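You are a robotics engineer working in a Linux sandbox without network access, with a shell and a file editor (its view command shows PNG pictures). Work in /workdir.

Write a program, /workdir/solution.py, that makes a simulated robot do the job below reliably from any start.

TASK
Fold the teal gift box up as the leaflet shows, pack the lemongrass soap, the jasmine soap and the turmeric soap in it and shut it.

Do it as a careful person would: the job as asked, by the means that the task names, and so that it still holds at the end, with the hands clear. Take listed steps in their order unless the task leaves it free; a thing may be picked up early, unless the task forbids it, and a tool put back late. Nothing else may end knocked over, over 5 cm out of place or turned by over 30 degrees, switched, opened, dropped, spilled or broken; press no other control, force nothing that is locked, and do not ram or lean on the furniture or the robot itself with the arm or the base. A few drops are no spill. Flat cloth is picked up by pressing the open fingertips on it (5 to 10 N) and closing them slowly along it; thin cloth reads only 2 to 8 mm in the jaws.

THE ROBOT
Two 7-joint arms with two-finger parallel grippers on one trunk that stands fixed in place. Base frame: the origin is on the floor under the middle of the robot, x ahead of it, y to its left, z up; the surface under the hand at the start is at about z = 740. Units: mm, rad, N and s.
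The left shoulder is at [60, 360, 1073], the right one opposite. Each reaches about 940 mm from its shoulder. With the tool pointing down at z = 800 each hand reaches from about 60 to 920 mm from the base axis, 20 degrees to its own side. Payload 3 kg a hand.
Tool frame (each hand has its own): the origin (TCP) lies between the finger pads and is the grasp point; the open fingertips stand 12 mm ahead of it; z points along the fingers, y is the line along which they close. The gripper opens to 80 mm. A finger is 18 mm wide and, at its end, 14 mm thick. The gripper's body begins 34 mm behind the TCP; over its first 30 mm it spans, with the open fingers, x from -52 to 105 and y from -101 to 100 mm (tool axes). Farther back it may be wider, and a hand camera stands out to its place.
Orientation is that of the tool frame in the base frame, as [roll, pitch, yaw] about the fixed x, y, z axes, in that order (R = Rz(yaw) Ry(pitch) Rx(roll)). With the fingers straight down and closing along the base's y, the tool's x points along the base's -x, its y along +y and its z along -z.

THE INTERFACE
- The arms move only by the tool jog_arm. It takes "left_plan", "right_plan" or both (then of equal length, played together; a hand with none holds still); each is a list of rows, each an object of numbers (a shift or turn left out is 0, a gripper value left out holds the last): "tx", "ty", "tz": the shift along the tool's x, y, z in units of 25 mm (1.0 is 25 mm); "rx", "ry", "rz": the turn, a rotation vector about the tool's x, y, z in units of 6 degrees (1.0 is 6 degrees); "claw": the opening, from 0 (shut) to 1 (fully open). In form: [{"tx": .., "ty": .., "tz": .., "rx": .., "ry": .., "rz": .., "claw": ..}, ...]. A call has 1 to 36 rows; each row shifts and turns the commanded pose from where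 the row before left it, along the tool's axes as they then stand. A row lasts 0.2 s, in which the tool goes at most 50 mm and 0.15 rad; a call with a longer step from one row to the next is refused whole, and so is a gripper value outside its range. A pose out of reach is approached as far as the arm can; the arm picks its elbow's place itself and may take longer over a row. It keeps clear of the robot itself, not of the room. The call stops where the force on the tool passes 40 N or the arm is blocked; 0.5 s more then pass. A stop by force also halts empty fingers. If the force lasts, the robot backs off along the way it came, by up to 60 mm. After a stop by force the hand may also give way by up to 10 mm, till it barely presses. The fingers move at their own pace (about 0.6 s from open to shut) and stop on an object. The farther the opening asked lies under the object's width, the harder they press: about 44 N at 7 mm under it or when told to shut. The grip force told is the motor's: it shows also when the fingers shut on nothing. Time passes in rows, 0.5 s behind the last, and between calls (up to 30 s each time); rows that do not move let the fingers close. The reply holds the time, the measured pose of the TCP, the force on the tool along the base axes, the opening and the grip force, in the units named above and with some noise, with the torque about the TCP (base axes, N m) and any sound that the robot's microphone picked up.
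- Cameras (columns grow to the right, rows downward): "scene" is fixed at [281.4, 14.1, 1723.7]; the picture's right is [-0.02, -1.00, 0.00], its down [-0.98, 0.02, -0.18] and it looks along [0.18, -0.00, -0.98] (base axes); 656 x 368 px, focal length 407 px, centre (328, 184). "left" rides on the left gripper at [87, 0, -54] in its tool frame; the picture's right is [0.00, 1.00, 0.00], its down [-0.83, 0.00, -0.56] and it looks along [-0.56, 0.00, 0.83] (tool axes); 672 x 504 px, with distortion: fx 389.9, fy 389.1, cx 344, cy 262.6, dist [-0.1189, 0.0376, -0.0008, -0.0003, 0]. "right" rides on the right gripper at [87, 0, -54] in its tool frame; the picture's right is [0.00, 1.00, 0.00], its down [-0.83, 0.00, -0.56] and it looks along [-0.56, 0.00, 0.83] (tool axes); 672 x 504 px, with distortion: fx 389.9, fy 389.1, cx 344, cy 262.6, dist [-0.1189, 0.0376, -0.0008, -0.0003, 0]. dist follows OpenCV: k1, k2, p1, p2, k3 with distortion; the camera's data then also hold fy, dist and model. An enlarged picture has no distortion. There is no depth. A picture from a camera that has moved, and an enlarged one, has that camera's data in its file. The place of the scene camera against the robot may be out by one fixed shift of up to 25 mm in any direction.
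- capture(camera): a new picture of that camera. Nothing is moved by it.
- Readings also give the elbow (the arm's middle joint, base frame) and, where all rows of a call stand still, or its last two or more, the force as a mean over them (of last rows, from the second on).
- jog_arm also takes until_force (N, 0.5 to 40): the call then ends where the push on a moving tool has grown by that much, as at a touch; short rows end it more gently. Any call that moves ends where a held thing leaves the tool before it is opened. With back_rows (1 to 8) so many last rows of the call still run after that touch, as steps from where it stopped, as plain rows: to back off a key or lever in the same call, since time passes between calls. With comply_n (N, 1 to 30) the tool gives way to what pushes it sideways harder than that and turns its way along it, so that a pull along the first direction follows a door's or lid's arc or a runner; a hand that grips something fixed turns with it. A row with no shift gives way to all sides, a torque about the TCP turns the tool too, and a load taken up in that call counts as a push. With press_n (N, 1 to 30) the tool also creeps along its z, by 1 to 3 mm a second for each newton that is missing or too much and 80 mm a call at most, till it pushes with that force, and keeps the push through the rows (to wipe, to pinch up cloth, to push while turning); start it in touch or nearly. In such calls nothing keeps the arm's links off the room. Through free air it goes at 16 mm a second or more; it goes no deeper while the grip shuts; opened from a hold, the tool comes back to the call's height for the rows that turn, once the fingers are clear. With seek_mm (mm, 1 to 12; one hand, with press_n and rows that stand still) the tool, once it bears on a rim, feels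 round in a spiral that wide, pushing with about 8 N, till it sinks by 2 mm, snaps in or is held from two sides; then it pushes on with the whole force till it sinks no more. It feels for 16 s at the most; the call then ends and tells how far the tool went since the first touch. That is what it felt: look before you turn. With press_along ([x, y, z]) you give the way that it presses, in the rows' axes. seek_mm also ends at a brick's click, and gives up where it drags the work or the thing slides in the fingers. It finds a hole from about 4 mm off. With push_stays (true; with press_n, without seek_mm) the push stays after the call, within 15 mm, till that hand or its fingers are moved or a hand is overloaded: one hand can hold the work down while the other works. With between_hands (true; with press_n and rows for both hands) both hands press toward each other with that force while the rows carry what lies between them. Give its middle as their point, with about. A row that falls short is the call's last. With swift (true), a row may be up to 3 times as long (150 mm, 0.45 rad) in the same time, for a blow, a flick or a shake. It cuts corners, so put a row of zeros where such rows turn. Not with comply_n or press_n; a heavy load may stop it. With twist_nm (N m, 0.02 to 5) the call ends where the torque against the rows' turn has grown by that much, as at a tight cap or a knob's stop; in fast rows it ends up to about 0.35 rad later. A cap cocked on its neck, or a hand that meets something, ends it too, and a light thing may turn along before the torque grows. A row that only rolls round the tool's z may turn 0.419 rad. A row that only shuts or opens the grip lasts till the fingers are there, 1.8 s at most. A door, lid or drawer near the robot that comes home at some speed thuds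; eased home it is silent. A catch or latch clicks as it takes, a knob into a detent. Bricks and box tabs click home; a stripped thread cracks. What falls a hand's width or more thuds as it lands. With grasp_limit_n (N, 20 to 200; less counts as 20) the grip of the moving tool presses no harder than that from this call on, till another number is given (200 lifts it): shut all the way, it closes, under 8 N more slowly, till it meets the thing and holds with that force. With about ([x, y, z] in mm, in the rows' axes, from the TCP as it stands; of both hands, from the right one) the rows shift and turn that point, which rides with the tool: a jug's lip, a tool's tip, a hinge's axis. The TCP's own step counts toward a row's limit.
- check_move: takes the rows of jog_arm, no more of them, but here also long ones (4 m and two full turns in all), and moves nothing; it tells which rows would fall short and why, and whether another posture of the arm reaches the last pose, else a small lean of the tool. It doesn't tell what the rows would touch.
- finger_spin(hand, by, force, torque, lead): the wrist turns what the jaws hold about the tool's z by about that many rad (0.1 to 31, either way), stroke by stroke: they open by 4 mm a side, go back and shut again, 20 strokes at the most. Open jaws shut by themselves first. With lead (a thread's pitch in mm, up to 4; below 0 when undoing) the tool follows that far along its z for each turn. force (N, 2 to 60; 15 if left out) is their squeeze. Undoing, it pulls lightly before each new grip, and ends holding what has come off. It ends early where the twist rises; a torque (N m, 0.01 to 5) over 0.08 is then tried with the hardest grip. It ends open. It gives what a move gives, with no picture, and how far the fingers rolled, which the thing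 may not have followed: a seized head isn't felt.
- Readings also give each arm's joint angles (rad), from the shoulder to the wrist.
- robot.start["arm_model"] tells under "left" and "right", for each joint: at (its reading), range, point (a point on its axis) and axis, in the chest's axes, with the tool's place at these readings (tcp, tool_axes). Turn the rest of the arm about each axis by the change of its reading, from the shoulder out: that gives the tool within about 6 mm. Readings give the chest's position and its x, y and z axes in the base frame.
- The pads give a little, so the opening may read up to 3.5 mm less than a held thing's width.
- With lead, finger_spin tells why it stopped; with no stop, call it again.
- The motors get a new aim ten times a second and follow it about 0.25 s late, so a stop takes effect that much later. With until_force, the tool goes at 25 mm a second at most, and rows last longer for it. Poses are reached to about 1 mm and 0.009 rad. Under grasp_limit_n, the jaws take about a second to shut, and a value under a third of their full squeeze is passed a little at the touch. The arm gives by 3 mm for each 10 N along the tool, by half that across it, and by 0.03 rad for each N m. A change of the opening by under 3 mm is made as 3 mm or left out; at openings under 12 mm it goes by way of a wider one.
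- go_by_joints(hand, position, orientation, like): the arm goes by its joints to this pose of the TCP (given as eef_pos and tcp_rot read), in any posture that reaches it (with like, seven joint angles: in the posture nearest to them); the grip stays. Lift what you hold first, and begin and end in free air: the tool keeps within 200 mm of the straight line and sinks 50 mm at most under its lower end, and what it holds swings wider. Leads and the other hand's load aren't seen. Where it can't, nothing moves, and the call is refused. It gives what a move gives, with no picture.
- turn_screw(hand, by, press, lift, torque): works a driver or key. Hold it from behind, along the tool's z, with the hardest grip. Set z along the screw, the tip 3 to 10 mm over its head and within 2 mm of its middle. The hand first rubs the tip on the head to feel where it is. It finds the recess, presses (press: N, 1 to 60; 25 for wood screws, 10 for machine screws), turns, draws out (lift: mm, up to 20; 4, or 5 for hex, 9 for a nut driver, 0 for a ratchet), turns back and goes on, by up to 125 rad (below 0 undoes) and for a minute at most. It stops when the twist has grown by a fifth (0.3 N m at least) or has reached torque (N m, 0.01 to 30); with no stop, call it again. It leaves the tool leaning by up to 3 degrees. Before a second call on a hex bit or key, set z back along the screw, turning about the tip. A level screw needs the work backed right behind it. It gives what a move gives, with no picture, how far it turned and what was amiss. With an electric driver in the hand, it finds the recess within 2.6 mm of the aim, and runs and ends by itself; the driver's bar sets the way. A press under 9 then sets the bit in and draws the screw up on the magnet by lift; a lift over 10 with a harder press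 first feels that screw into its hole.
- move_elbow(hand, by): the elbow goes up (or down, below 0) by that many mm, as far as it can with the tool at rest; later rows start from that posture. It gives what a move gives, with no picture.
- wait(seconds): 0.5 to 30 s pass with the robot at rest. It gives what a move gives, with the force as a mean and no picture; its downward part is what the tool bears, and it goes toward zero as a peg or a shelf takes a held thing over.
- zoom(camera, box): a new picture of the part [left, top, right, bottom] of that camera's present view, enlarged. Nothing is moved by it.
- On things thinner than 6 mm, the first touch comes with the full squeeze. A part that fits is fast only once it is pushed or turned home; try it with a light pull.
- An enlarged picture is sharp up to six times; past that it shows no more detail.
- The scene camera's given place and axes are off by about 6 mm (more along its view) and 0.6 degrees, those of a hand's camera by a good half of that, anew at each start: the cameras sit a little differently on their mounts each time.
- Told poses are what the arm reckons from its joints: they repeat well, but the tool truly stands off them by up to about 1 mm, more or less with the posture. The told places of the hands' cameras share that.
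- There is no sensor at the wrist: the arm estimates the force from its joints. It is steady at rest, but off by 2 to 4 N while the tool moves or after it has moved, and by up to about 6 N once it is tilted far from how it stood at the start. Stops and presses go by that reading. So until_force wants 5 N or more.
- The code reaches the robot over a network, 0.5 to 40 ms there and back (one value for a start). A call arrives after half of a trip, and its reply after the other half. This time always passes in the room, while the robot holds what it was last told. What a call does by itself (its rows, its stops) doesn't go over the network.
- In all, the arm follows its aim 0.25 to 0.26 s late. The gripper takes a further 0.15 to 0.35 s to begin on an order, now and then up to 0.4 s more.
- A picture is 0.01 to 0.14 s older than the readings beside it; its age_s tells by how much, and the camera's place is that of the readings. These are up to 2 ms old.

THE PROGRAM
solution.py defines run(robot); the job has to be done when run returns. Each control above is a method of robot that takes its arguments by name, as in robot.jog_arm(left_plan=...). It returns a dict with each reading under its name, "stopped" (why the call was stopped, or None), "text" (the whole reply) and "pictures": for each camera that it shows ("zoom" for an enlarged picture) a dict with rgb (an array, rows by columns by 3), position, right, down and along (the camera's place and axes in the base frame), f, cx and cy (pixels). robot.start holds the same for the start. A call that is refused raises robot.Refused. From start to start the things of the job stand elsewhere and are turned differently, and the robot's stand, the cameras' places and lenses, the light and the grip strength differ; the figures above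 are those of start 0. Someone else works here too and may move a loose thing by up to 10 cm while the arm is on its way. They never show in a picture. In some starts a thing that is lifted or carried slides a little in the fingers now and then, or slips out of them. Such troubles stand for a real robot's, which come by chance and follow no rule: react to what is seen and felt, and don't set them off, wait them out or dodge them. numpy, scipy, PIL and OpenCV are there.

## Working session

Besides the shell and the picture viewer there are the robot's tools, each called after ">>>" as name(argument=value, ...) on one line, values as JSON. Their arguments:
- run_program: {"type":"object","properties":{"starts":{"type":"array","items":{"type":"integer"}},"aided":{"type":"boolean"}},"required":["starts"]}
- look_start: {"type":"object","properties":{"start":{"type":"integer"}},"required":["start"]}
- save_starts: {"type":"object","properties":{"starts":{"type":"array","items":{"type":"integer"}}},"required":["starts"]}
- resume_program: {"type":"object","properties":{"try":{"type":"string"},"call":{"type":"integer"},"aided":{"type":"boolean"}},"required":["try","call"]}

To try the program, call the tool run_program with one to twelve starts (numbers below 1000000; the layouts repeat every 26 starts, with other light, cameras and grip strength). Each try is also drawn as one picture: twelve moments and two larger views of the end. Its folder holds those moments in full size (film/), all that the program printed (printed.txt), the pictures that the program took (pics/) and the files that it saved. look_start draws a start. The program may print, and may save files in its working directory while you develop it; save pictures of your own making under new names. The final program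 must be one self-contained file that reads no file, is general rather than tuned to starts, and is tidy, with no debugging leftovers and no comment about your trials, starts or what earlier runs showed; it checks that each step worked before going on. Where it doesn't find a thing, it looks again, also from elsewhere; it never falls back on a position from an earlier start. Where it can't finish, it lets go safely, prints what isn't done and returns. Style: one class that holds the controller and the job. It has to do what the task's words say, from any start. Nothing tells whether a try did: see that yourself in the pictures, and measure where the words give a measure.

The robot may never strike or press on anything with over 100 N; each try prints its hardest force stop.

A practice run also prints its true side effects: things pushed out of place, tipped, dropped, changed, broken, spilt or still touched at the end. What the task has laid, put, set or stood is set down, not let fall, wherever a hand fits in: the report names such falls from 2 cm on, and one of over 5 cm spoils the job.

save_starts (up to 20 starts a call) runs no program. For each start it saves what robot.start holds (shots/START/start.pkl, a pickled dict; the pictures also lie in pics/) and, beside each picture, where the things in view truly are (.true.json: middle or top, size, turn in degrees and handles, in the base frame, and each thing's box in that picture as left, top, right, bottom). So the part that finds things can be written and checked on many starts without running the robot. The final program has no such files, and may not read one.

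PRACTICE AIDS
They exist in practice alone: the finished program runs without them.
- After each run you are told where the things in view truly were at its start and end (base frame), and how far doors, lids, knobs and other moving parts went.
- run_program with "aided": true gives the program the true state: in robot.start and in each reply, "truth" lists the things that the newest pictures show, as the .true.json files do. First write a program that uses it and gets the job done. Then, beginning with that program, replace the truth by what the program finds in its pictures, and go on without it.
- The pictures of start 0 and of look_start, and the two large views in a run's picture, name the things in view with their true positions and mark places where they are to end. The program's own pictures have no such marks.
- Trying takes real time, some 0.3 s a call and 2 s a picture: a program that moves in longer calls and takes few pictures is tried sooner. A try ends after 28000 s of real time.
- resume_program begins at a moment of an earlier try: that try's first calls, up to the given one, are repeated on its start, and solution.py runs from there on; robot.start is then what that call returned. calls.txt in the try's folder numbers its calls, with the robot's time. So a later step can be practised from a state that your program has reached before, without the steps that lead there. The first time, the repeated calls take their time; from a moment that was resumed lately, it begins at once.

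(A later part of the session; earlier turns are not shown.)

```bash
cd /workdir; sed -n 420,860p src/job.py
```

```text
                        points.append(start + share * span + (0, 0, z))
                        tangents.append(unit(span))
                        inwards.append(-normal)
        self.edge_points = tuple(map(np.array, (owners, points, tangents, inwards)))

    def panel_poses(self, place, angle):
        """The axes and origin of each panel, as two arrays."""
        poses = {None: (turned((0, 0, place[2])), np.array([*place[:2], 0]))}
        for name, (parent, _) in PANELS.items():
            (axes, origin), (point, axis) = poses[parent], self.hinge[name]
            turn = turned(axis * angle[name])
            poses[name] = axes @ turn, origin + axes @ (point - turn @ point)
        return tuple(np.array([poses[name][part] for name in PANELS]) for part in (0, 1))

    def box_shapes(self, place):
        return [corners @ axes.T + origin
                for corners, axes, origin in zip(self.corners.values(), *self.panel_poses(place, self.angle))]

    def cast(self, poses, eye, targets):
        """For rays from the eye to targets: how much of the way they meet the box, and whether it is teal there."""
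        nearest, teal = np.full(len(targets), np.inf), np.zeros(len(targets), bool)
        for (normals, levels, printed), axes, origin in zip(self.faces.values(), *poses):
            slope = (targets - eye) @ axes @ normals.T + 1e-9
            way = (levels - normals @ ((eye - origin) @ axes)) / slope
            entries = np.where(slope < 0, way, 0)
            entry = entries.max(1)
            hit = entry < np.minimum(np.where(slope > 0, way, np.inf).min(1), nearest)
            nearest[hit], teal[hit] = entry[hit], printed[entries.argmax(1)[hit]]
        return nearest, teal

    def find_edges(self, view, angle, reach, only="floor"):
        """Where the picture shows the edges at which the model's teal ends.

        Gives the edge points that should be in view, how far off each was found (in mm or, from afar, in pixels;
        nan if not within reach), the plane through the camera in which it lies, and whether it runs along u.
        """
        poses = self.panel_poses(self.place, angle)
        owners, points, tangents, inwards = self.edge_points
        family = [only]
        for name, (parent, _) in PANELS.items():
            family += [name] * (parent in family)
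        chosen = np.flatnonzero(np.isin(list(PANELS), family)[owners])
        points, tangents, inwards = (np.einsum("nij,nj->ni", poses[0][owners[chosen]], vectors[chosen])
                                     for vectors in (points, tangents, inwards))
        points += poses[1][owners[chosen]]
        eye, axes = self.camera(view)
        depth = np.linalg.norm(points - eye, axis=1)
        pixel = depth / view["f"]
        out = unit(np.cross(points - eye, tangents))
        out *= np.where((out * inwards).sum(1) > 0, -1, 1)[:, None]
        keep = self.kinds_at(view, (points - 2.5 * pixel[:, None] * out)[None])[0] != HIDDEN
        for offset in (-1, 1, -2.5, 2.5):
            way, teal = self.cast(poses, eye, (points + offset * pixel[:, None] * out)[keep])
            keep[keep] = ~teal if offset > 0 else teal & (np.abs(way - 1) * depth[keep] < 8)
        if not keep.any():
            return chosen[keep], np.zeros(0), np.zeros((0, 3)), np.zeros(0, bool)
        chosen, points, tangents, out, pixel = (part[keep] for part in (chosen, points, tangents, out, pixel))

        offsets = np.maximum(reach, 3 * pixel)[:, None] * np.linspace(-1, 1, 61)

        def across(pixels):
            return points[:, None] + (offsets + pixels * pixel[:, None])[..., None] * out[:, None]

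        inner, before, after, outer = (cv2.remap(view["teal"], self.project(view, across(pixels)), None, cv2.INTER_LINEAR)
                                       for pixels in (-2, -0.7, 0.7, 2))
        inside, outside = self.kinds_at(view, across(-2)), self.kinds_at(view, across(2))
        fall = before - after
        peak = (fall >= np.roll(fall, 1, 1)) & (fall > np.roll(fall, -1, 1))
        peak &= (inside == TEAL) & (outside != HIDDEN) & (outer < 0.55 * inner) & (fall > 0.25 * (inner - outer))
        peak[:, [0, -1]] = False
        best = np.where(peak, np.abs(offsets), np.inf).argmin(1)
        miss = np.where(peak.any(1), offsets[np.arange(len(best)), best], np.nan)
        planes = unit(np.cross(points + np.nan_to_num(miss)[:, None] * out - eye, tangents)) @ axes
        telling = peak.any(1) | (np.isin(inside[:, 30], (TEAL, WOOD)) & np.isin(outside[:, 30], (TEAL, WOOD)))
        lengthwise = np.abs(tangents[:, :2] @ ray(self.place[2])) > 0.7
        return tuple(part[telling] for part in (chosen, miss / np.maximum(pixel, 1), planes, lengthwise))

    def fit_box(self, views, reaches=(7, 4, 2.5)):
        """Fit the box's place and creases to pictures, at first the cameras' mounts too; tells whether they agree."""
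        free = list(self.creased)
        before = np.r_[self.place, self.split, [self.angle[name] for name in free]]
        likely, slack, share = before, [30] * 3 + [0.5] * 2 + [3] * len(free), 0.55
        if not self.calibrated:
            before, likely = np.r_[before, self.mount["left"], self.mount["right"]], np.r_[before, np.zeros(12)]
            slack, share, reaches = slack + ([3.5] * 3 + [0.35] * 3) * 2, 0.82, (14, 9, *reaches)

        def adopt(values):
            self.place, self.split = np.array([*values[:2], wrap(values[2])]), values[3:5]
            self.angle = {**self.angle, **dict(zip(free, values[5:]))}
            if not self.calibrated:
                self.mount = dict(zip(SIDE, values[-12:].reshape(2, 6)))

        def errors(values, edges, scale):
            adopt(values)
            axes, origins = self.panel_poses(self.place, self.angle)
            parts = [(values - likely) / slack]
            for view, (chosen, found, planes, _) in zip(views, edges):
                owners = self.edge_points[0][chosen]
                points = np.einsum("nij,nj->ni", axes[owners], self.edge_points[1][chosen]) + origins[owners]
                eye, camera = self.camera(view)
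                miss = (((points - eye) @ camera) * planes).sum(1)[np.isfinite(found)]
                parts.append(scale * np.sign(miss) * np.sqrt(np.log1p((miss / scale) ** 2)))
            return np.concatenate(parts)

        values = before
        for reach in reaches:
            edges = [self.find_edges(view, self.angle, reach) for view in views]
            values = least_squares(errors, values, args=(edges, reach / 3), max_nfev=15).x
            adopt(values)
        edges = [self.find_edges(view, self.angle, 3) for view in views]
        miss, lengthwise = (np.concatenate([edge[part] for edge in edges]) for part in (1, 3))
        close = np.abs(np.nan_to_num(miss, nan=9)) < 2
        self.agreement = [(close[group].sum(), group.sum()) for group in (lengthwise, ~lengthwise)]
        if close.sum() < 40 or any(group.sum() > 30 and close[group].mean() < share for group in (lengthwise, ~lengthwise)):
            adopt(before)
            return False
        for hand, sign in SIDE.items():
            self.aim[hand] = self.aim[hand] + np.r_[sign * (self.split - before[3:5]), 0, 0, 0, 0]
        return True

    def read_creases(self, views, states):
        """Adopt that one of several states, each some panels' angles, which best agrees with the pictures."""
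        def agreement(state):
            misses = [self.find_edges(view, {**self.angle, **state}, 4, next(iter(state)))[1] for view in views]
            return (np.exp(-(np.nan_to_num(np.concatenate(misses), nan=9) / 2) ** 2) - 0.35).sum()

        self.angle.update(max(states, key=agreement))
        self.creased += [name for name in states[0] if name not in self.creased]

    # ------------------------------------------------------------------ finding things

    def overview(self, x=550, outs=(380, 200)):
        views = []
        for out in outs:
            self.stand_back(x, {hand: sign * out for hand, sign in SIDE.items()})
            views += [self.look(hand) for hand in SIDE]
        return views

    def find_table(self, views):
        """The table's near edge, and how far it is free before the leaflet or the wall."""
        kinds, grid = self.chart(views, 0)
        xs, ys = grid[:, 0, 0], grid[0, :, 1]
        middle = kinds[:, np.abs(ys) < 400]
        rows = np.isin(middle, (WOOD, TEAL)).sum(1) > 0.6 * np.maximum((middle != HIDDEN).sum(1), 20)
        self.front_edge = xs[np.convolve(rows, np.ones(10), "valid").argmax()]
        wood = cv2.morphologyEx(np.uint8(kinds == WOOD), cv2.MORPH_OPEN, np.ones((2, 2)))
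        wood_beyond = cv2.dilate(wood, np.ones((30, 1)), anchor=(0, 0))
        white = cv2.morphologyEx(np.uint8(kinds == WHITE), cv2.MORPH_OPEN, np.ones((3, 3)))
        blocked = (white > wood_beyond) & (xs > self.front_edge + 400)[:, None]
        blocked[-1] = True
        self.far_edge = ys, cv2.medianBlur(np.float32(xs[blocked.argmax(0)])[None], 5)[0]

    def room(self, y, spread):
        """The x up to which the table is free between y - spread and y + spread."""
        ys, xs = self.far_edge
        return xs[np.abs(ys - np.clip(y, ys[0], ys[-1])) <= spread].min()

    def find_box(self, views):
        """Look for the box anywhere on the table."""
        kinds, grid = self.chart(views, BOARD)
        teal = np.uint8((kinds == TEAL) & (grid[..., 0] < self.far_edge[1]))
        count, labels, stats, _ = cv2.connectedComponentsWithStats(cv2.morphologyEx(teal, cv2.MORPH_CLOSE, np.ones((3, 3))))
        if count < 2:
            return False
        middle = grid[labels == 1 + stats[1:, cv2.CC_STAT_AREA].argmax()].mean(0)[:2]
        corners = np.vstack(self.box_shapes(BASE))[:, :2]
        offset = (corners.min(0) + corners.max(0)) / 2
        seeds = [(*(middle - placed((0, 0, yaw), offset)), yaw) for yaw in range(0, 360, 15)]
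        worth = np.zeros(7)
        worth[[TEAL, WOOD, WHITE]] = 1, -1, -0.7
        place, share = self.match(views, worth, self.box_shapes, seeds, 12)
        if share < 0.4:
            return False
        self.place = place
        return self.fit_box(views, reaches=(12, 7, 4))

    def measure(self, views, states=()):
        """Find the box where it was or else anywhere, in one of these states; tells whether it was found."""
        place, angle = self.place, dict(self.angle)
        guesses = [{}, *states[::len(states) // 4 + 1]]
        for find, guess in [(self.fit_box, {})] + [(self.find_box, guess) for guess in guesses]:
            self.angle.update(guess)
            found = find(views)
            if states:
                self.read_creases(views, states)
                found = self.fit_box(views)
            if found:
                return True
            self.place, self.angle = place, dict(angle)
        return False

    def confirm(self):
        """Make sure, just before touching it, that the box is still where it was."""
        if not self.fit_box([self.look(hand) for hand in SIDE]):
            raise RuntimeError("the box has moved")

    def survey(self, states=()):
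        """Find the box and the loose soaps from high up, and from other places if one does not show."""
        for x in (550, 430, 660):
            views = self.overview(x)
            if not self.creased:
                self.find_table(views)
            if not self.measure(views, states):
                missing = "the box"
                continue
            missing = " and ".join(f"the {name} soap" for name in self.loose() if not self.find_soap(views, name))
            if not missing:
                return
        raise RuntimeError(f"{missing} cannot be found")

    def calibrate(self):
        """Learn how the cameras sit on the hands from several views of the flat blank."""
        for x in (550, 430, 660):
            views = self.overview(x)
            self.find_table(views)
            if not self.find_box(views):
                continue
            frame = (*placed(self.place, (MIDDLE, 0)), 0)
            for hand, sign in SIDE.items():
                self.stand_back(500, {OTHER[hand]: -sign * max(380, 330 - sign * frame[1])})
                for azimuth, lean, distance in ((90, -20, 330), (10, -12, 280), (90, 5, 230), (170, 0, 280)):
                    step = self.to(0, 0, 0, sign * azimuth, lean * ray(sign * azimuth), claw=80, frame=frame)
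                    eye = np.array([87, 0, -54 - TIP]) + distance * np.array([-0.56, 0, 0.83])
                    self.go(hand, self.shifted(step, -attitude(step["pose"]) @ eye))
                    views.append(self.look(hand))
            if self.fit_box(views):
                self.calibrated = True
                return
        raise RuntimeError("the flat box cannot be found")

    @staticmethod
    def soap_ends(place, heights):
        """The corners of the two ends that a soap's paper band leaves bare."""
        end = np.array([(u, v) for u in (SOAP_BAND, SOAP_LENGTH - 1) for v in (1 - SOAP_WIDTH, SOAP_WIDTH - 1)] * 2) / 2
        return [np.column_stack([placed(place, way * end), np.repeat(heights, 4)]) for way in (1, -1)]

    def find_soap(self, views, name, near=None):
        """Look for a soap, anywhere or near a point; tells whether it was found."""
        colour = SOAPS[name][0]
        kinds, grid = self.chart(views, 18)
        own = np.float32(kinds == colour)
        score = cv2.GaussianBlur(own * (grid[..., 0] > self.front_edge), (0, 0), 5, borderType=cv2.BORDER_CONSTANT)
        if colour == WHITE:     # neither the band of another soap nor the leaflet or a wall
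            score -= cv2.GaussianBlur(np.float32(np.isin(kinds, (GREEN, ORANGE))), (0, 0), 5)
            score -= 1.5 * cv2.blur(own, (37, 37), borderType=cv2.BORDER_REPLICATE)
        score[grid[..., 0] > self.far_edge[1] - 15] = 0
        if near is not None:
            score[np.linalg.norm(grid[..., :2] - near, axis=-1) > 130] = 0
        if score.max() < 0.15:
            return False
        middle = grid.reshape(-1, 3)[score.argmax(), :2]
        worth = np.array([-1, -1, 0, -1, -1, -0.2, 0])
        worth[colour] = 1
        heights = (BOARD + 18, BOARD + SOAP_HEIGHT) if self.in_tray(middle) else (0, SOAP_HEIGHT)   # walls hide its sides
        seeds = [(*placed((*middle, yaw), (u, v)), yaw) for yaw in range(0, 180, 15) for u in range(-24, 25, 12) for v in (-9, 0, 9)]
        place, share = self.match(views, worth, lambda place: self.soap_ends(place, heights), seeds, 6)
        self.share = share
        if share < 0.35:
            return False
        self.soaps[name] = place
        return True

    def in_tray(self, point):
        return self.locked() and bool((np.abs(within(self.place, point)) < (58, 95)).all())

    def loose(self):
        return [name for name in SOAPS if name not in self.packed]

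    def cluttered(self, views):
        """Whether a soap lies where the hands work."""
        kinds, grid = self.chart(views, 18)
        soap = cv2.blur(np.float32(np.isin(kinds, (WHITE, GREEN, ORANGE))), (9, 9)) > 0.75
        u, v = np.abs(within(self.place, grid[soap, :2])).T
        x = grid[soap, 0]
        return bool(((v < 170) & ((u > 70) | (v > 105)) & (x > self.front_edge + 30) & (x < self.room(0, 200) - 20)).any())

    # ------------------------------------------------------------------ moving soaps

    def holds(self, hand):
        return self.reading[hand + "_grip_width"] > 15 and self.reading[hand + "_grasp_force"] > 5

    def from_shoulder(self, point):
        """The way to a point on the table from the shoulder on its side."""
        model = self.arm_model["left" if point[1] > 0 else "right"]
        return point[:2] - np.add(self.reading["chest position"], model["point"][0])[:2]

    def cramped(self, point, margin=0):
        """Whether a point is too near a shoulder for an upright hand."""
        return np.linalg.norm(self.from_shoulder(point)) < 315 + margin

    def choose_grip(self, hand, place, spans):
        """The azimuth, span and lean at which to take a soap: clear of the leaflet, and leaning away from a near shoulder."""
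        way, lean = unit(self.from_shoulder(place)), 25 * self.cramped(place)
        heading = np.degrees(np.arctan2(way[1], way[0]))

        def merit(grip):
            azimuth, span = grip
            points = placed((*place[:2], azimuth), HAND[:, :2])
            clearance = min(self.room(y, 12) + 0.4 * z - x for (x, y), z in zip(points, HAND[:, 2]))
            return (min(clearance, 25) - 5 * spans.index(span) - 0.02 * abs(azimuth - SIDE[hand] * 90)
                    - 5 * lean * ray(azimuth) @ way)

        grips = [(place[2] + turn, span) for span in spans for turn in range(90 * (span == SOAP_LENGTH) - 540, 541, 180)]
        azimuth, span = max((grip for grip in grips if 0 < SIDE[hand] * (grip[0] - heading) < 230), key=merit)
        return azimuth, span, -lean * ray(azimuth)

    def grasp(self, name, spans, height):
        """Take a soap across one of these spans, with the fingertips so high over its base; gives the hand."""
        for _ in range(4):
            before = self.soaps[name]
            hand = "left" if before[1] > 0 else "right"
            azimuth, span, lean = self.choose_grip(hand, before, spans)
            self.stand_back(self.station() + 130, {OTHER[hand]: -SIDE[hand] * 260})
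            self.rise(hand, 150)
            self.set_elbow(hand)
            self.go(hand, self.to(*self.aim[hand][:3], azimuth, lean, frame=BASE))
            self.approach(hand, self.to(*before[:2], 100, azimuth, lean, claw=80, frame=BASE), height=130)
            if not self.find_soap([self.look(hand)], name, before[:2]):
                raise RuntimeError(f"the {name} soap is gone")
            place = self.soaps[name]
            turn = wrap(place[2] - before[2], 180)
            if np.linalg.norm((place - before)[:2]) < 12 and abs(turn) < 12:
                break
        else:
            raise RuntimeError(f"the {name} soap does not lie still")
        floor, opening = (BOARD, 75) if self.in_tray(place[:2]) else (0, 80)
        step = self.to(*place[:2], floor + height, azimuth + turn, placed((0, 0, turn), lean), pace=3, claw=opening, frame=BASE)
        self.go(hand, self.shifted(step, (0, 0, 38 - height), pace=15))
        self.go(hand, step, until_force=10)
        self.go(hand, {"claw": 0}, STILL, STILL, grasp_limit_n=30)
        if abs(self.reading[hand + "_grip_width"] - span) > 6:
            raise RuntimeError(f"the {name} soap is not in the fingers")
        self.load = hand, {**step, "claw": None}
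        return hand

    def carry(self, hand, *steps):
        if self.go(hand, *steps, may_stop=True) or not self.holds(hand):
            raise RuntimeError("a soap has slipped or met something")

    def lower(self, hand, step):
        """Lower a soap to a step's pose, or till it bears on something; gives the height that is left."""
        self.go(hand, self.shifted(step, (0, 0, 5), pace=5), self.shifted(step, (0, 0, -0.7), pace=1), STILL,
                until_force=10, may_stop=True)
        return self.pose(hand)[2] - step["pose"][2]

    def put(self, hand, step, opening):
        """Set the soap that the hand holds down at a step's pose."""
        if self.lower(hand, step) > 8:
            raise RuntimeError("a soap does not go down to its place")
        self.go(hand, {"claw": opening}, STILL, grasp_limit_n=200)
        self.load = None
        self.rise(hand, 50, pace=6)
        self.rise(hand, 130)

    def park(self, name):
        """Move a soap to the nearest spot where it is in nobody's way."""
        hand = self.grasp(name, (SOAP_WIDTH, SOAP_LENGTH), 6)
        (x, y, z, azimuth, *lean), sign = self.aim[hand], SIDE[hand]
        others = [self.soaps[other][:2] for other in self.loose() if other != name]
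        last = self.room(0, 500) - 165
        spots = sorted(((u, sign * v) for u in np.arange(last, max(self.front_edge + 70, 290), -20) for v in range(280, 501, 20)),
                       key=lambda spot: np.hypot(spot[0] - x, spot[1] - y))
        spot = next((spot for spot in spots if all(np.linalg.norm(other - spot) > 120 for other in others)
                     and not self.in_the_way(spot, margin=20)), None)
        if spot is None:
            raise RuntimeError(f"there is no room for the {name} soap")

        def at(x, y, lift, pace=25):
            return self.to(x, y, z + lift, azimuth, lean, pace=pace, frame=BASE)

        self.carry(hand, at(x, y, 32, 10), at(min(x, spot[0]), y, 32), at(*spot, 32))
        self.put(hand, at(*spot, 6 - z), 80)
        self.soaps[name][:2] = spot

    # ------------------------------------------------------------------ moving the box

    def station(self):
        """The x at which the box is worked on: all on the table, with room for the hands before the leaflet."""
        if self.locked():
            return max(self.front_edge + 80, min(480, self.room(0, 110) - 353))
        return min(self.room(0, 110) - 275, max(480, self.front_edge + 182))

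    def next_place(self, place, stride, swing):
        """Where to slide the box next on its way to the station, or None if it is there.

        A box that is far off is first drawn back from the leaflet, then centred, then turned.
        """
        if abs(place[0] - self.station()) < 9 and abs(place[1]) < 20 and abs(place[2]) < 4:
            return None
        here = np.array([*placed(place, (MIDDLE, 0)), place[2]])
        goal = np.array([self.station() + MIDDLE, 0, 0])
        if abs(here[1]) > 60 or abs(here[2]) > 10:
            goal[0] = min(goal[0], self.room(0, 240) - 240)
            if here[0] > goal[0] + 20:
                goal[1:] = here[1:]
            elif abs(here[1]) > 40:
                goal[2] = here[2]
        way = goal - here
        goal = here + way / max(1, np.hypot(*way[:2]) / stride, abs(way[2]) / swing)
        return np.array([*placed(goal, (-MIDDLE, 0)), goal[2]])

    def in_the_way(self, point, margin=0):
        """Whether a soap here would be under the working hands, near the leaflet or a shoulder, or on the box's way."""
        if abs(point[1]) < 220 + margin or point[0] > self.room(point[1], 110) - 140 - margin or self.cramped(point, margin):
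            return True
        outline = cv2.convexHull(np.float32(np.vstack(self.box_shapes(BASE))[:, :2]))
        place = self.next_place(self.place, 15, 5)
        while place is not None:
            if cv2.pointPolygonTest(outline, within(place, point).tolist(), True) > -55 - margin:
                return True
            place = self.next_place(place, 15, 5)
        return False

    def slide_box(self, goal):
        """Slide the box to a place under the fingertips of both hands, which go a little farther as they creep."""
        u, apart = (0, 62) if self.creased else (MIDDLE, 85)

        def at(hand, share, z):
            start, end = placed(self.place, (u, 0)), placed(goal, (u, 0))
            frame = (*(start + share * (end - start)), (share - 0.55) * (goal[2] - self.place[2]))
            return self.to(0, SIDE[hand] * apart, z, SIDE[hand] * 90, (5, SIDE[hand] * 8), pace=6, claw=12, frame=frame)

        self.stand_by()
        for hand in SIDE:
            self.set_elbow(hand, SIDE[hand] * max(SIDE[hand] * at(hand, share, 0)["pose"][1] for share in (0, 1)))
        self.move({hand: [{**at(hand, 0, 170), "pace": 35, "claw": 80}] for hand in SIDE})
        self.confirm()
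        self.move({hand: [{**at(hand, 0, 50), "pace": 25}] for hand in SIDE})
        for hand in SIDE:
            self.land(hand, at(hand, 0, BOARD + 2.5), 16)
        self.move({hand: [*(at(hand, share, self.aim[hand][2]) for share in np.linspace(0.1, 1.15, 8)), STILL] for hand in SIDE})
        self.move({hand: self.ascent(hand, 90) for hand in SIDE})

    def drag_box(self, goal):
        """Draw the box to a place by its front wall."""
        hand = "left" if self.place[1] > 20 else "right"

        def at(z, pace=35, frame=None):
            return self.to(-57.5, 0, z, SIDE[hand] * 90, pace=pace, frame=frame)

        self.approach(hand, {**at(90), "claw": 26}, height=170)
```

```bash
cd /workdir; sed -n 860,1300p src/job.py
```

```text
        self.approach(hand, {**at(90), "claw": 26}, height=170)
        self.confirm()
        self.go(hand, at(55), at(28, 6), {"claw": 0}, STILL)
        self.go(hand, at(28, 10, goal), STILL, {"claw": 26}, at(90, 15, goal))

    def arrange(self):
        """Clear the soaps out of the way and bring the box to its station."""
        for _ in range(16):
            for name in self.loose():
                if self.in_the_way(self.soaps[name][:2]) and not self.in_tray(self.soaps[name][:2]):
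                    self.park(name)
            goal = self.next_place(self.place, 130, 60)
            if goal is None:
                return
            (self.drag_box if self.locked() else self.slide_box)(goal)
            self.place = goal
            views = self.overview(outs=(200,))
            if not self.measure(views):
                self.survey()
        raise RuntimeError("the box does not follow the hand")

    def settle(self, states=(), upset=False):
        """See to it that the box is at its station with room round it, and tell in which of these states it is."""
        for _ in range(6):
            try:
                if upset:
                    self.survey(states)
                    self.arrange()
                self.stand_by()
                views = [self.look(hand) for hand in SIDE]
                if self.measure(views, states) and not self.cluttered(views) and not self.strayed():
                    return views
            except self.troubles as trouble:
                print("While arranging things:", trouble)
                self.let_go()
            upset = True
        raise RuntimeError("the box cannot be brought to where it is worked on")

    def strayed(self):
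        return abs(self.place[0] - self.station()) > 16 or abs(self.place[1]) > 35 or abs(self.place[2]) > 8

    # ------------------------------------------------------------------ folding

    def hold(self, hand, u, v, opening, force=22):
        """Pin the box down with the fingertips of one hand."""
        def step(z):
            return self.to(u, v, z, SIDE[hand] * 90, (0, SIDE[hand] * 8), claw=opening)

        self.approach(hand, step(75))
        self.confirm()
        self.land(hand, step(BOARD + 1.1), force)

    def lift_edge(self, hand, step, width, angles, sag=0.0):
        """Press a finger's back against the edge of a flat panel and turn the panel up by friction.

        step(out, z) puts the finger's back so far out from the crease.  Gives the table's height and
        how much farther out than expected the edge was felt.
        """
        outward = unit((step(1, 0)["pose"] - step(0, 0)["pose"])[:2])

        def leaning(out, z, pace=6):
            """The hand leans a little, for two fingertips that rub on the table together chatter."""
            return {"pose": step(out, z + 0.7)["pose"] - (0, 0, 0, 0, *(3 * outward)), "pace": pace, "claw": 0}

        self.approach(hand, leaning(width + 6, 10), height=75)
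        table = self.land(hand, leaning(width + 6, 0), 0) - 0.7
        if not angles:
            return table, 0
        self.go(hand, leaning(width - 3.5, table - 0.8, 2), STILL)
        give = (self.aim[hand] - self.pose(hand))[:3]
        shift = -3.5 - give[:2] @ outward
        path = []
        for angle in angles:
            (cos, sin), radius, preload = ray(angle), width - sag * angle, 1 - angle / 120
            path.append(leaning(shift + radius * cos + 1.5 * sin + min(give[:2] @ outward, -2.5) * preload,
                                table + radius * sin + 1.5 * (1 - cos) + give[2] * preload - angle / 15))
        self.go(hand, *path, STILL)
        return table, shift

    def fold_up(self, hand, name, hinge, azimuth, grab, seconds):
        """Turn a panel up at a point of its crease, get a finger behind it and bend it over, grab mm from the crease."""
        outward = -self.faces[name][0][0, :2]
        width = ((self.corners[name][:, :2] - hinge) @ outward).max()
        final, shift = self.bend[name.split()[-1]], 0

        def step(out, z, pace=6):
            return self.to(*(hinge + outward * (out + shift + FINGER)), z, azimuth, pace=pace)

        def behind(angle):
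            cos, sin = ray(angle)
            if angle <= 90:
                return step(width * cos + 1.5 * sin - 2.5 * cos ** 2,
                            max(table + 1.5, 1.5 * (1 - cos) + width * (sin - 1) + grab))
            return step(grab * cos + 1.5 * sin, 1.5 * (1 - cos) + grab * sin)

        table, shift = self.lift_edge(hand, step, width, range(4, 41, 4) if self.angle[name] < 10 else ())
        self.go(hand, step(width + 5, max(table + 2, self.pose(hand)[2] - 4)), step(width + 5, table + 1.5), STILL)
        self.go(hand, *map(behind, np.arange(15, final, 6)), behind(final), STILL, STILL)
        self.pause(seconds)
        self.go(hand, *map(behind, np.arange(final, 90, -12)), step(max(16, width * ray(final / 2)[0]), grab + 2, 8), step(24, 60, 15))

    def fold_side(self, hand):
        sign = SIDE[hand]
        self.hold(OTHER[hand], 28, -sign * 50, 80)
        self.fold_up(hand, f"{hand} side", np.array([-22, sign * 96.5]), sign * 180, 27, 8)
        self.angle.update({f"{hand} front ear": -12, f"{hand} back ear": -12})

    def fold_ear(self, hand, end):
        """Pinch an ear and swing it round its crease into the box."""
        sign, way, final = SIDE[hand], 1 if end == "back" else -1, self.bend["ear"]

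        def at(angle, z=21, pace=8, claw=None):
            u, v = (58.2, 96.5) + 40 * ray(-angle)
            return self.to(way * u, sign * v, z, sign * (90 + way * (90 - angle)), pace=pace, claw=claw)

        first = max(0, self.angle[f"{hand} {end} ear"])
        self.hold(OTHER[hand], 0, -sign * 64, 50, 18)
        self.approach(hand, at(first, claw=36), height=80)
        self.go(hand, {"claw": 0}, STILL, *map(at, np.arange(first + 7.5, final, 7.5)), at(final), STILL, STILL)
        self.pause(6)
        self.go(hand, *map(at, np.arange(final - 7.5, 87, -7.5)), at(87), {"claw": 30}, at(87, 60, 12))

    def fold_front(self):
        """Raise the front wall, roll it over the ears and push its tabs home."""
        hand, opening = "right", 30

        def at(u, z, pace=6, claw=None):
            return self.to(u, -58, z, -90, pace=pace, claw=claw)

        def step(out, z, pace=6, gap=0):
            return at(-61.5 - out - FINGER - gap / 2, z, pace, gap)

        def behind(angle, radius, lower, gap):
            cos, sin = ray(angle)
            return step(radius * cos + 1.5 * sin, table + max(0.3, 1.5 * (1 - cos) + radius * sin - lower), gap=gap)

        def rolled(wall, curl):
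            out, z = 39 * ray(wall) + 7 * ray(wall + 0.58 * curl) + 23.5 * ray(wall + curl) + 1.5 * ray(wall + curl - 90)
            return step(out, z + 1.5, gap=opening)

        self.hold("left", 100, 28, 80, 26)
        flat = int(self.angle["front wall"] < 10)
        table, _ = self.lift_edge(hand, step, 85.5, [*range(2, 20, 2), *range(20, 57, 3)] * flat, sag=1 / 15)
        self.go(hand, *[behind(angle, min(92, 79 + 0.7 * (56 - angle)), 6, 0) for angle in range(52, 9, -6)] * flat,
                step(92.5, table + 7, gap=opening), STILL, STILL)
        self.go(hand, *(behind(angle, 82.5 - angle / 15, 11, opening) for angle in range(16, 69, 4)), STILL)
        self.go(hand, *(rolled(*curl) for curl in ((62, 25), (70, 28), (77, 33), (83, 42), (86, 55), (86, 66), (86, 76))), STILL)
        self.go(hand, rolled(86, 90), at(-54.5, 40, 3), at(-51.5, 28, 3), at(-49.5, 15, 3), at(-49, 6, 2), STILL, until_force=25)
        self.push_tabs_home()

    def push_tabs_home(self):
        """Squeeze the inner wall upright with both hands, for its tabs drag on the floor, then press on its top."""
        def at(hand, u, z, pace, claw=None):
            return self.to(u, SIDE[hand] * 58, z, SIDE[hand] * 90, (0, 5 * (hand == "left")), pace=pace, claw=claw)

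        self.rise("left", 70)
        self.go("left", at("left", 90, 70, 20, claw=40), at("left", -49.5, 70, 25), STILL, at("left", -49.5, 9, 6))
        self.clicks = 0
        for gap in (24, 18, 13, 0, 0):
            self.move({hand: [at(hand, -63 + max(gap, 10) / 2, 8.5, 2, gap), *[STILL] * 4] for hand in SIDE}, may_stop=True)
        self.go("left", {"claw": 22}, STILL, at("left", -58, 54, 8), at("left", -52, 54, 8, claw=0), STILL, at("left", -52, 46, 2))
        for left, right in ((38, 6), (35, 3), (32, 0), (31, -4)):
            steps = {"left": [at("left", -52, left, 1), STILL, STILL], "right": [at("right", -58, right, 1), STILL, STILL]}
            if self.move(steps, may_stop=True) or self.clicks >= 2:
                break
        self.go("right", at("right", -58, 7, 3), {"claw": 22 if self.clicks else 70}, STILL, at("right", -58, 90, 8))
        if self.clicks:
            self.go("left", at("left", -52, 31.5, 1), STILL, STILL, may_stop=True)
        self.rise("left", 90, pace=8)
        self.angle.update({f"{side} front ear": 90 for side in SIDE})
        self.angle.update(FRONT_STATES[-1 if self.clicks else -2])

    def fold_wing(self, hand):
        sign = SIDE[hand]
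        self.hold(OTHER[hand], 128, -sign * 56, 60)
        self.fold_up(hand, f"{hand} wing", np.array([168, sign * 92]), sign * 180, 21, 8)

    def fold_flap(self):
        """Crease the flap only lightly: its spring against the front wall is what keeps the lid shut."""
        self.hold("left", 125, 50, 80, 26)
        self.fold_up("right", "flap", np.array([213.5, -26]), -90, 21, 2)

    def fold_back(self):
        """Take the lid by its right wing and stand it up together with the back wall."""
        def at(angle, out=13, pace=8):
            u, z = (61.5, BOARD / 2) + 88.5 * ray(angle) + out * ray(angle + 90)
            return self.to(u, -91.5, z, 0, (25 - angle, 0), pace=pace)

        first, final = self.angle["back wall"], self.bend["wall"]
        self.hold("left", -72, 55, 80)
        self.approach("right", {**at(first, 70), "claw": 30}, height=150)
        self.go("right", at(first, 50), at(first), {"claw": 0}, STILL)
        self.go("right", *map(at, np.arange(first + 5, final, 5)), at(final), STILL)
        self.pause(20)
        self.go("right", *map(at, range(85, 54, -5)), {"claw": 24}, STILL, at(55, 45))

    def crease(self, name, fold, *args):
        """Fold a panel, further each time, till it keeps its angle."""
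        kind = name.split()[-1]
        wanted, slack, _, most = CREASES[kind]
        for _ in range(5):
            folded = self.attempt(fold, *args)
            if folded:
                self.angle[name] = wanted
            self.settle([{name: angle} for angle in range(0, 126, 3)], upset=not folded)
            if self.angle[name] >= wanted - slack:
                return
            if folded and self.angle[name] > wanted / 2:
                self.bend[kind] = min(most, self.bend[kind] + (wanted - self.angle[name]) / KEPT)
        raise RuntimeError(f"the {name} does not stay folded")

    def lock_front(self):
        for _ in range(4):
            self.settle(FRONT_STATES, upset=not self.attempt(self.fold_front))
            if self.locked():
                return
        raise RuntimeError("the front wall's tabs do not catch")

    def locked(self):
        return self.angle["front wall"] > 80 and self.angle["wall top"] + self.angle["inner wall"] > 160

    # ------------------------------------------------------------------ packing and shutting

    def place_soap(self, name):
        hand = self.grasp(name, (SOAP_LENGTH,), 13)
        sign, v = SIDE[hand], SOAPS[name][1]

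        def at(v, z, u=SOAP_U):
            return self.to(u, v, z, sign * 90, pace=25)

        here = {"pose": self.aim[hand]}
        if self.in_tray(here["pose"][:2]):
            self.carry(hand, self.shifted(here, (0, 0, 46), pace=8))
        else:
            self.carry(hand, self.shifted(here, (0, 0, 32), pace=10), at(sign * 200, 45, 35), at(sign * 170, 61, 20))
            self.confirm()
        self.carry(hand, at(v, 61))
        self.put(hand, at(v, BOARD + 13), 73)

    def lies_packed(self, views, name):
        spot = SOAP_U, SOAPS[name][1]
        if not self.find_soap(views, name, placed(self.place, spot)):
            return False
        u, v = within(self.place, self.soaps[name][:2]) - spot
        return abs(u) < 28 and abs(v) < 7 and abs(wrap(self.soaps[name][2] - self.place[2], 180)) < 10

    def pack(self, name):
        """Lay a soap at its place in the box, and see to it that those before it are still at theirs."""
        due = [*self.packed, name]
        for _ in range(7):
            self.attempt(self.place_soap, self.loose()[0])
            views = self.settle()
            self.packed = [soap for soap in due if self.lies_packed(views, soap)]
            if self.packed == due:
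                return
            self.settle(upset=True)
        raise RuntimeError(f"the {self.loose()[0]} soap does not get into the box")

    def close_lid(self):
        """Swing the lid over with the right hand while the left one stops the box and then tucks the flap in."""
        def tilted(point, roll, out, pace=8):
            u, z = point + out * ray(-roll)
            return self.to(u, -22, z, -90, (roll, 0), pace=pace, claw=80)

        def push(angle):
            wall, roll = np.interp(angle, (48, 80, 100), (48, 77, 90)), np.interp(angle, (70, 130), (10, 35))
            point = on_lid(wall, angle - wall, np.interp(angle, (60, 100, 140), (97, 90, 85)))
            if angle <= 75:
                point = on_lid(wall, angle - wall, 113) + (1.5 * ray(angle)[0], 0) - 16 * ray(90 - roll)
            return tilted(point, roll, 40 + FINGER)

        def rock(lid, pace=3):
            """One fingertip backs the back wall; the other bears on the lid."""
            heel = np.array([63.0, 25.0])
            return tilted(heel, np.degrees(np.arccos((heel - on_lid(90, lid, 0)) @ ray(lid) / 80)) - lid, -40, pace)

        def front(u, v, z, pace=35, claw=None):
            return self.to(u, v, z, 180, (-30, 0), pace=pace, claw=claw)

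        def tuck(lid, flap, radius=22, back=0, pace=3):
            u, z = on_lid(90, lid, 113, 0) + radius * ray(90 + lid + flap) + 1.5 * ray(lid + flap)
            return front(u - 7.6 - back, 22, max(z, 51.5) - 4.4, pace)

        def together(**steps):
            """Move both hands, each by as much farther as its arm has given way."""
            self.move({hand: [self.shifted(step, (self.aim[hand] - self.pose(hand))[:3] * (1, 0, 1)), STILL]
                       for hand, step in steps.items()})

        self.approach("right", self.shifted(push(40), (0, 0, 100)), height=180)
        self.approach("left", front(-95, 0, 90, claw=70))
        self.confirm()
        self.go("left", front(-85, 0, 20, 10), front(-71, 0, 12, 3))
        self.go("right", {**push(40), "pace": 15}, *map(push, range(46, 101, 6)))
        self.go("right", *map(push, range(105, 146, 5)))
        self.go("left", front(-110, 0, 20, claw=0), front(-120, 22, 70))
        self.go("right", rock(62, 4), rock(66), STILL)
        self.go("left", tuck(66, 35, back=30, pace=35), tuck(66, 35, pace=10))
        for lid, flap, radius in ((66, 55, 22), (66, 70, 22), (66, 85, 22), (66, 100, 22), (66, 112, 22), (66, 114, 22),
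                                  (69, 112, 23), (72, 109, 23), (74, 107, 21), (76, 105, 17), (78, 103, 14)):
            together(left=tuck(lid, flap, radius), right=rock(lid))
        self.go("left", front(-100, 22, 70, 10), self.to(-110, 150, 130, 110))
        for lid in (84, 87, 90, 92):
            self.go("right", rock(lid, 1), STILL)
        self.pause(6)
        self.go("right", rock(80, 2), STILL, self.shifted(rock(80), (15, 0, 40), pace=6))
        self.angle.update({"back wall": 88, "lid": 92, "flap": 88})

    def shut(self):
        for _ in range(4):
            closed = self.attempt(self.close_lid)
            self.pause(5)
            self.settle(LID_STATES, upset=not closed)
            if self.angle["back wall"] > 80 and self.angle["back wall"] + self.angle["lid"] > 174:
                return
        raise RuntimeError("the lid does not stay shut")

    # ------------------------------------------------------------------ the job

    def attempt(self, action, *args):
        """Try an action; if it runs into trouble, let go and tell so."""
        try:
            action(*args)
        except self.troubles as trouble:
            print("Trying again:", trouble)
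            self.let_go()
            return False
        return True

    def prepare(self):
        self.calibrate()
        self.settle(upset=True)

    def steps(self):
        """What is to be done: for each step its name, its method and the method's arguments."""
        def creases(fold, pattern, *cases):
            return [("fold the " + pattern.format(*case), self.crease, pattern.format(*case), fold, *case) for case in cases]

        hands = [(hand,) for hand in SIDE]
        return [("make room for the work", self.prepare),
                *creases(self.fold_side, "{} side", *hands),
                *creases(self.fold_ear, "{} {} ear", *((hand, end) for hand in SIDE for end in ("back", "front"))),
                ("lock the front wall", self.lock_front),
                *creases(self.fold_wing, "{} wing", *hands),
                *creases(self.fold_flap, "flap", ()),
                *creases(self.fold_back, "back wall", ()),
                *((f"pack the {name} soap", self.pack, name) for name in SOAPS),
                ("shut the lid", self.shut)]

    def run(self):
        steps = self.steps()
        for index, (_, method, *args) in enumerate(steps):
            try:
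                method(*args)
            except self.troubles as trouble:
                print(f"Giving up: {trouble}. Not done:", "; ".join(step[0] for step in steps[index:]))
                self.attempt(self.let_go)
                return
        print("The box is folded, packed and shut.")


def run(robot):
    GiftBoxJob(robot).run()
```

```bash
cd /workdir; cat /tmp/s9.py; echo ------; cat t_log.py 2>/dev/null || cat src/t_log.py; echo -----; cat tools/dry.py; echo ----; cat tools/edges.py; ls runs | tail -5; ls runs/066*
```

```text
import off,sys,numpy as np,cv2,pickle
import job as J
from edges import show,SH
run='066_start0'; j=off.make(0); j.calibrated=True
ns=[472,473]; rec=pickle.load(open(f'runs/{run}/views/{ns[0]}.pkl','rb'))[3:]
j.mount=rec[6]; j.place=rec[3]; j.angle=rec[4]; j.creased=rec[5]; V=off.load(j,run,ns); print(j.fit_box(V),j.agreement)
worth=np.zeros(7); worth[[J.TEAL,J.WOOD]]=1,-1
W=[np.float32(worth)[v['kind']] for v in V]; base=dict(j.angle)
for s in J.LID_STATES:
    if s['back wall']!=88: continue
    j.angle={**base,**s}
    m=np.concatenate([j.find_edges(v,j.angle,4,'back wall')[1] for v in V])
    print(s,len(m),(np.exp(-(np.nan_to_num(m,nan=9)/2)**2)-.35).sum().round(),np.round(j.overlap(V,W,j.box_shapes(j.place))))
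j.angle={**base,'back wall':88,'lid':48,'flap':54}; a=show(j,V); j.angle=base; b=show(j,V)
cv2.imwrite('/tmp/v.png',cv2.resize(np.vstack([a,b,cv2.imread('/tmp/a.png')]),None,fx=.7,fy=.7,interpolation=3))
------
# ---- development logging (not part of the final program)
import pickle, sys, time, os
_SH={'right side':'RS','left side':'LS','right front ear':'RFE','left front ear':'LFE','right back ear':'RBE','left back ear':'LBE','front wall':'FW','wall top':'WT','inner wall':'IW','back wall':'BW','lid':'LID','right wing':'RW','left wing':'LW','flap':'FL'}
_PIV={'RS':(0,-96.5),'LS':(0,96.5),'FW':(-61.5,0),'BW':(61.5,0)}
_FLAT={'WT':((-100.5,0),'FW'),'IW':((-107.5,0),'FW WT'),'LID':((100.5,0),'BW'),'FL':((213.5,0),'BW LID'),'RW':((157.3,-91.85),'BW LID'),'LW':((157.3,91.85),'BW LID'),
      'RFE':((-58.3,-116.8),'RS'),'LFE':((-58.3,116.8),'LS'),'RBE':((58.2,-116.8),'RS'),'LBE':((58.2,116.8),'LS')}
def _f(x,n=1): return '['+' '.join(f'{a:.{n}f}' for a in x)+']'
class _Log:
    def __init__(s,robot,n0=0):
        s.r=robot; s.start=robot.start; s.Refused=robot.Refused; s.n=n0; s.ang={}; s.soap={}; s.tp=None; s.box=None; s.job=None; s.f=open('log.txt','w'); s.note(robot.start); s.last={}; s.clock=0
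    def w(s,t): s.f.write(t+'\n'); s.f.flush()
    def note(s,r):
        A=[];B=[]; T=r.get('truth') or []
        for t in T:
            n=t['name']
            if n=='teal gift box': s.box=t; A.append((0,0)); B.append(t['centre'][:2])
            elif 'now' in t: s.ang[_SH[n[14:].replace('lid wing','wing').replace('lid flap','flap')]]=t['now']
            elif 'soap' in n: s.soap[n.split()[0]]=t
        for t in T:
            if 'now' in t:
                k=_SH[t['name'][14:].replace('lid wing','wing').replace('lid flap','flap')]
                if k in _PIV: A.append(_PIV[k]); B.append(t['pivot'][:2])
                elif all(abs(s.ang.get(x,90))<2 for x in _FLAT[k][1].split()): A.append(_FLAT[k][0]); B.append(t['pivot'][:2])
        if len(A)>=3:
            A=np.array(A,float);B=np.array(B,float); a=A-A.mean(0); b=B-B.mean(0)
            y=np.degrees(np.arctan2((a[:,0]*b[:,1]-a[:,1]*b[:,0]).sum(),(a*b).sum())); s.tp=np.r_[B.mean(0)-placed((0,0,y),A.mean(0)),y]
        elif s.box: s.tp=np.r_[s.box['centre'][:2],s.box['yaw']+90]
    def where(s):
        f=sys._getframe(2); o=[]
        while f and len(o)<2:
            if f.f_code.co_name not in('move','go','<listcomp>','pause','look','call','wrapped','attempt'): o.append(f'{f.f_code.co_name}:{f.f_lineno}')
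            f=f.f_back
        return '<'.join(o)
    def err(s):
        j=s.job
        return '' if s.tp is None else 'err'+_f([*within(s.tp,j.place[:2]),wrap(j.place[2]-s.tp[2])])
    def __getattr__(s,name):
        def call(**kw):
            try: r=getattr(s.r,name)(**kw)
            except s.Refused as e: s.w(f'REFUSED {name} {s.where()} {e}'); s.n+=0; raise
            s.n+=1; s.note(r); j=s.job; s.clock=r.get('clock',s.clock)
            if name!='capture':
                keep=j.reading; j.reading=r; o=f"{s.n} {r['clock']:.0f}s {s.where()} "
                for h in SIDE:
                    if h+'_plan' in kw or name!='jog_arm':
                        p=j.pose(h); o+=f"{h[0].upper()}{_f([*within(j.place,p[:2]),p[2]])}a{p[3]:.0f} F{_f(r[h+'_wrist_force'],0)} w{r[h+'_grip_width']:.0f}/{r[h+'_grasp_force']:.0f} s{j.arm_shape(h,r[h+'_joint angles'])[2]:.0f}y{abs(r[h+'_elbow'][1]):.0f} "
                j.reading=keep
                ch={k:v for k,v in s.ang.items() if abs(v-s.last.get(k,0))>1.4}; s.last.update(ch)
                o+=s.err()+(f" t{s.box['tilt']}" if s.box and s.box['tilt'] else '')+' '+' '.join(f'{k}{v:.0f}' for k,v in ch.items())
                ex=[l for l in r['text'].split('\n') if l and not l.startswith(('left','right','clock','chest','stops so'))]
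                s.w(o+(' !! '+str(ex)[:260] if ex else '')+(' STOP '+r['stopped'][:110] if r['stopped'] else ''))
            return r
        return call
def _patch(name,after):
    orig=getattr(GiftBoxJob,name)
    def wrapped(self,*a,**k):
        r=orig(self,*a,**k); after(self,self.robot,r,*a,**k); return r
    setattr(GiftBoxJob,name,wrapped)
def _look(j,L,v,hand):
    v['n']=L.n; os.makedirs('views',exist_ok=True)
    pickle.dump(({k:x for k,x in v.items() if k not in('kind','teal','rgb')},j.pose(hand),j.reading[hand+'_grip_width'],L.tp,dict(L.ang),dict(L.soap),j.place,dict(j.angle),list(j.creased),j.mount),open(f'views/{L.n}.pkl','wb'))
_patch('look',_look)
_patch('fit_box',lambda j,L,r,views,**k:L.w(f"   fit {[v['n'] for v in views]} {r} {[(int(a),int(b)) for a,b in j.agreement]} {_f(j.place)} {L.err()} "+' '.join(f"{_SH[n]}{j.angle[n]:.0f}/{L.ang.get(_SH[n],0):.0f}" for n in j.creased if abs(j.angle[n]-L.ang.get(_SH[n],-99))>2.5 or n==j.creased[-1])))
_patch('read_creases',lambda j,L,r,views,S:L.w("   read "+' '.join(f"{_SH[n]} {j.angle[n]:.0f}/{L.ang.get(_SH[n])}" for n in S[0])))
_patch('find_table',lambda j,L,r,views:L.w(f"   table edge {j.front_edge} room {j.room(0,110)} {j.room(0,240)} {j.room(0,620)}"))
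def _soap(j,L,r,views,n,near=None):
    t=L.soap.get(n); p=j.soaps[n] if r else None
    L.w(f"   soap {n} {[v['n'] for v in views]} {r} "+(f"{_f(p)}" if r else '')+(f" err{_f([*(p[:2]-t['centre'][:2]),wrap(p[2]-t['yaw']+90,180)])} z{t['centre'][2]-740:.0f}" if r and t else ''))
_patch('find_soap',_soap)
_patch('cluttered',lambda j,L,r,views:r and L.w('   CLUTTERED'))
_patch('let_go',lambda j,L,r:L.w('   LET GO'))
RESUME=None; LAST=99
def run(robot):
    first=0
    if RESUME:
        st=pickle.load(open(f'/workdir/runs/{RESUME[0]}/state{RESUME[1]}.pkl','rb')); robot.start.setdefault('arm_model',st['job']['arm_model']); first=RESUME[1]
    L=_Log(robot,st['n'] if RESUME else 0); j=GiftBoxJob(L); L.job=j
    if RESUME: j.__dict__.update({k:v for k,v in st['job'].items() if k not in('bend','locked')}); L.ang={**st['ang'],**L.ang}
    steps=j.steps()[:LAST+1]; out=[]
    def wrap_step(i,label,method):
        def go(*a):
            pickle.dump({'n':L.n,'ang':L.ang,'job':{k:v for k,v in j.__dict__.items() if k not in('robot','troubles','reading','steps','hinge','corners','faces','edge_points')}},open(f'state{i}.pkl','wb'))
            L.w(f'=== {i} {label} (call {L.n})'); method(*a)
        return go
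    j.steps=lambda:[(s[0],wrap_step(i,s[0],s[1]),*s[2:]) for i,s in enumerate(steps)][first:]
    j.run(); L.w('=== end'); print(L.n,'calls',' '.join(f'{k}{v:.0f}' for k,v in L.ang.items()))
-----
"""dry run: ideal arms, no vision; checks row limits and hand clearance"""
from off import *
import dev as D
from scipy.spatial.transform import Rotation as Rot
class Dry(Fake):
    Refused=type('Refused',(Exception,),{})
    def __init__(s,k):
        super().__init__(k); s.r=dict(s.start,stopped=None,text='heard: click, click'); s.worst={}; s.rows=0; s.calls=0
    def jog_arm(s,**kw):
        P={h:kw[h+'_plan'] for h in J.SIDE if h+'_plan' in kw}; n=len(next(iter(P.values()))); assert 1<=n<=36 and all(len(p)==n for p in P.values()); s.rows+=n; s.calls+=1
        f=sys._getframe(1)
        while f.f_code.co_name in('move','go','approach','rise','land','carry','together','lift_edge','hold'): f=f.f_back
        tag=f'{f.f_code.co_name}:{f.f_lineno}'
        for i in range(n):
            S=[]
            for h in J.SIDE:
                R=Rot.from_euler('xyz',s.r[h+'_tcp_rot']).as_matrix(); p=np.array(s.r[h+'_eef_pos'],float)
                if h in P:
                    d=P[h][i]; t=25*np.array([d.get(k,0) for k in('tx','ty','tz')]); w=np.radians(6*np.array([d.get(k,0) for k in('rx','ry','rz')]))
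                    assert np.linalg.norm(t)<=50 and np.linalg.norm(w)<=.15,(tag,t,w)
                    p=p+R@t; R=R@Rot.from_rotvec(w).as_matrix(); s.r[h+'_eef_pos']=p; s.r[h+'_tcp_rot']=Rot.from_matrix(R).as_euler('xyz')
                    if 'claw' in d:
                        s.r[h+'_grip_width']=80*d['claw']; s.r[h+'_grasp_force']=0
                        if d['claw']==0 and tag.startswith('grasp'): s.r[h+'_grip_width']=44 if sys._getframe(4).f_code.co_name=='park' else 68; s.r[h+'_grasp_force']=20
                S.append((p+12.4*R[:,2]-[0,0,740],R,s.r[h+'_grip_width']))
            if np.linalg.norm(S[0][0]-S[1][0])<300:
                g=D.hand_gap(*S)
                if g[0]<s.worst.get(tag,(12,))[0]: s.worst[tag]=(round(g[0]),g[1])
        return dict(s.r)
    def wait(s,seconds): return dict(s.r)
    def go_by_joints(s,**k): return dict(s.r)
k=int(sys.argv[1]); R=Dry(k); G=J.GiftBoxJob
G.look=lambda s,h:None; G.fit_box=lambda s,*a,**k:True; G.cluttered=lambda s,v:False; G.find_soap=lambda s,*a:True; G.set_elbow=lambda *a:0; G.find_table=lambda *a:0; G.find_box=lambda *a:True
def rc(s,v,S): s.creased+=[n for n in S[0] if n not in s.creased]
G.read_creases=rc
j=G(R); j.place=np.array(P[str(k)] if isinstance(P,dict) else P[k],float); j.front_edge=float(sys.argv[2]); ys=np.arange(-620,621,4.); j.far_edge=(ys,np.where(abs(ys)<210,j.front_edge+460,950))
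for n,t in truth(k).items():
    if 'soap' in n: j.soaps[n.split()[0]]=np.array([*t['centre'][:2],t['yaw']-90.])
for n in ('park','slide_box'):
    def w(s,a,f=getattr(G,n),n=n): f(s,a); print(n,a if n=='park' else a.round(),s.soaps[a].round() if n=='park' else '')
    setattr(G,n,w)
j.run(); print(R.rows,R.calls,R.worst)
----
"""draw edge points and misses: run n1 n2 .. [true]"""
import off,sys,numpy as np,cv2,pickle
import job as J
SH={'right side':'RS','left side':'LS','right front ear':'RFE','left front ear':'LFE','right back ear':'RBE','left back ear':'LBE','front wall':'FW','wall top':'WT','inner wall':'IW','back wall':'BW','lid':'LID','right wing':'RW','left wing':'LW','flap':'FL'}
def show(j,V,reach=5):
    rows=[]
    for v in V:
        im=cv2.resize(v['rgb'][...,::-1].copy(),None,fx=1.5,fy=1.5)
        ch,miss,_,lw=j.find_edges(v,j.angle,reach); ax,o=j.panel_poses(j.place,j.angle); ow=j.edge_points[0][ch]
        p=j.project(v,np.einsum('nij,nj->ni',ax[ow],j.edge_points[1][ch])+o[ow])
        for q,m in zip(p,miss):
            c=(0,0,255) if np.isnan(m) else (0,255,0) if abs(m)<2 else (255,0,255) if m>0 else (0,255,255)
            cv2.circle(im,tuple(np.int32((q+.5)*1.5)),2,c,-1)
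        rows.append(im)
    return np.hstack(rows)
if __name__=='__main__':
    run=sys.argv[1]; ns=[int(a) for a in sys.argv[2:] if a.isdigit()]
    j=off.make(int(run.split('start')[1])); j.calibrated=True
    rec=pickle.load(open(f'/workdir/runs/{run}/views/{ns[0]}.pkl','rb'))[3:]
    j.mount=rec[6]; j.place=rec[3]; j.angle=rec[4]; j.creased=rec[5]
    V=off.load(j,run,ns); print({h:m.round(2).tolist() for h,m in j.mount.items()})
    if 'true' in sys.argv: j.angle.update({k:rec[1].get(s,0) for k,s in SH.items()}); j.place=rec[0]
    if 'fit' in sys.argv: print(j.fit_box(V),j.agreement,off.err(j,rec[0]))
    cv2.imwrite('/tmp/v.png',show(j,V))
064_start10
065_start10
066_start0
066_start22
066_start5
runs/066_start0:
calls.txt
film
film.png
log.txt
pics
printed.txt
solution.py
state0.pkl
state1.pkl
state10.pkl
state11.pkl
state12.pkl
state13.pkl
state14.pkl
state15.pkl
state2.pkl
state3.pkl
state4.pkl
state5.pkl
state6.pkl
state7.pkl
state8.pkl
state9.pkl
views

runs/066_start22:
calls.txt
film
film.png
log.txt
pics
printed.txt
solution.py
state0.pkl
state1.pkl
state10.pkl
state11.pkl
state12.pkl
state13.pkl
state14.pkl
state2.pkl
state3.pkl
state4.pkl
state5.pkl
state6.pkl
state7.pkl
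state8.pkl
state9.pkl
views

runs/066_start5:
calls.txt
film
film.png
log.txt
pics
printed.txt
solution.py
state0.pkl
state1.pkl
state10.pkl
state11.pkl
state12.pkl
state2.pkl
state3.pkl
state4.pkl
state5.pkl
state6.pkl
state7.pkl
state8.pkl
state9.pkl
views
```

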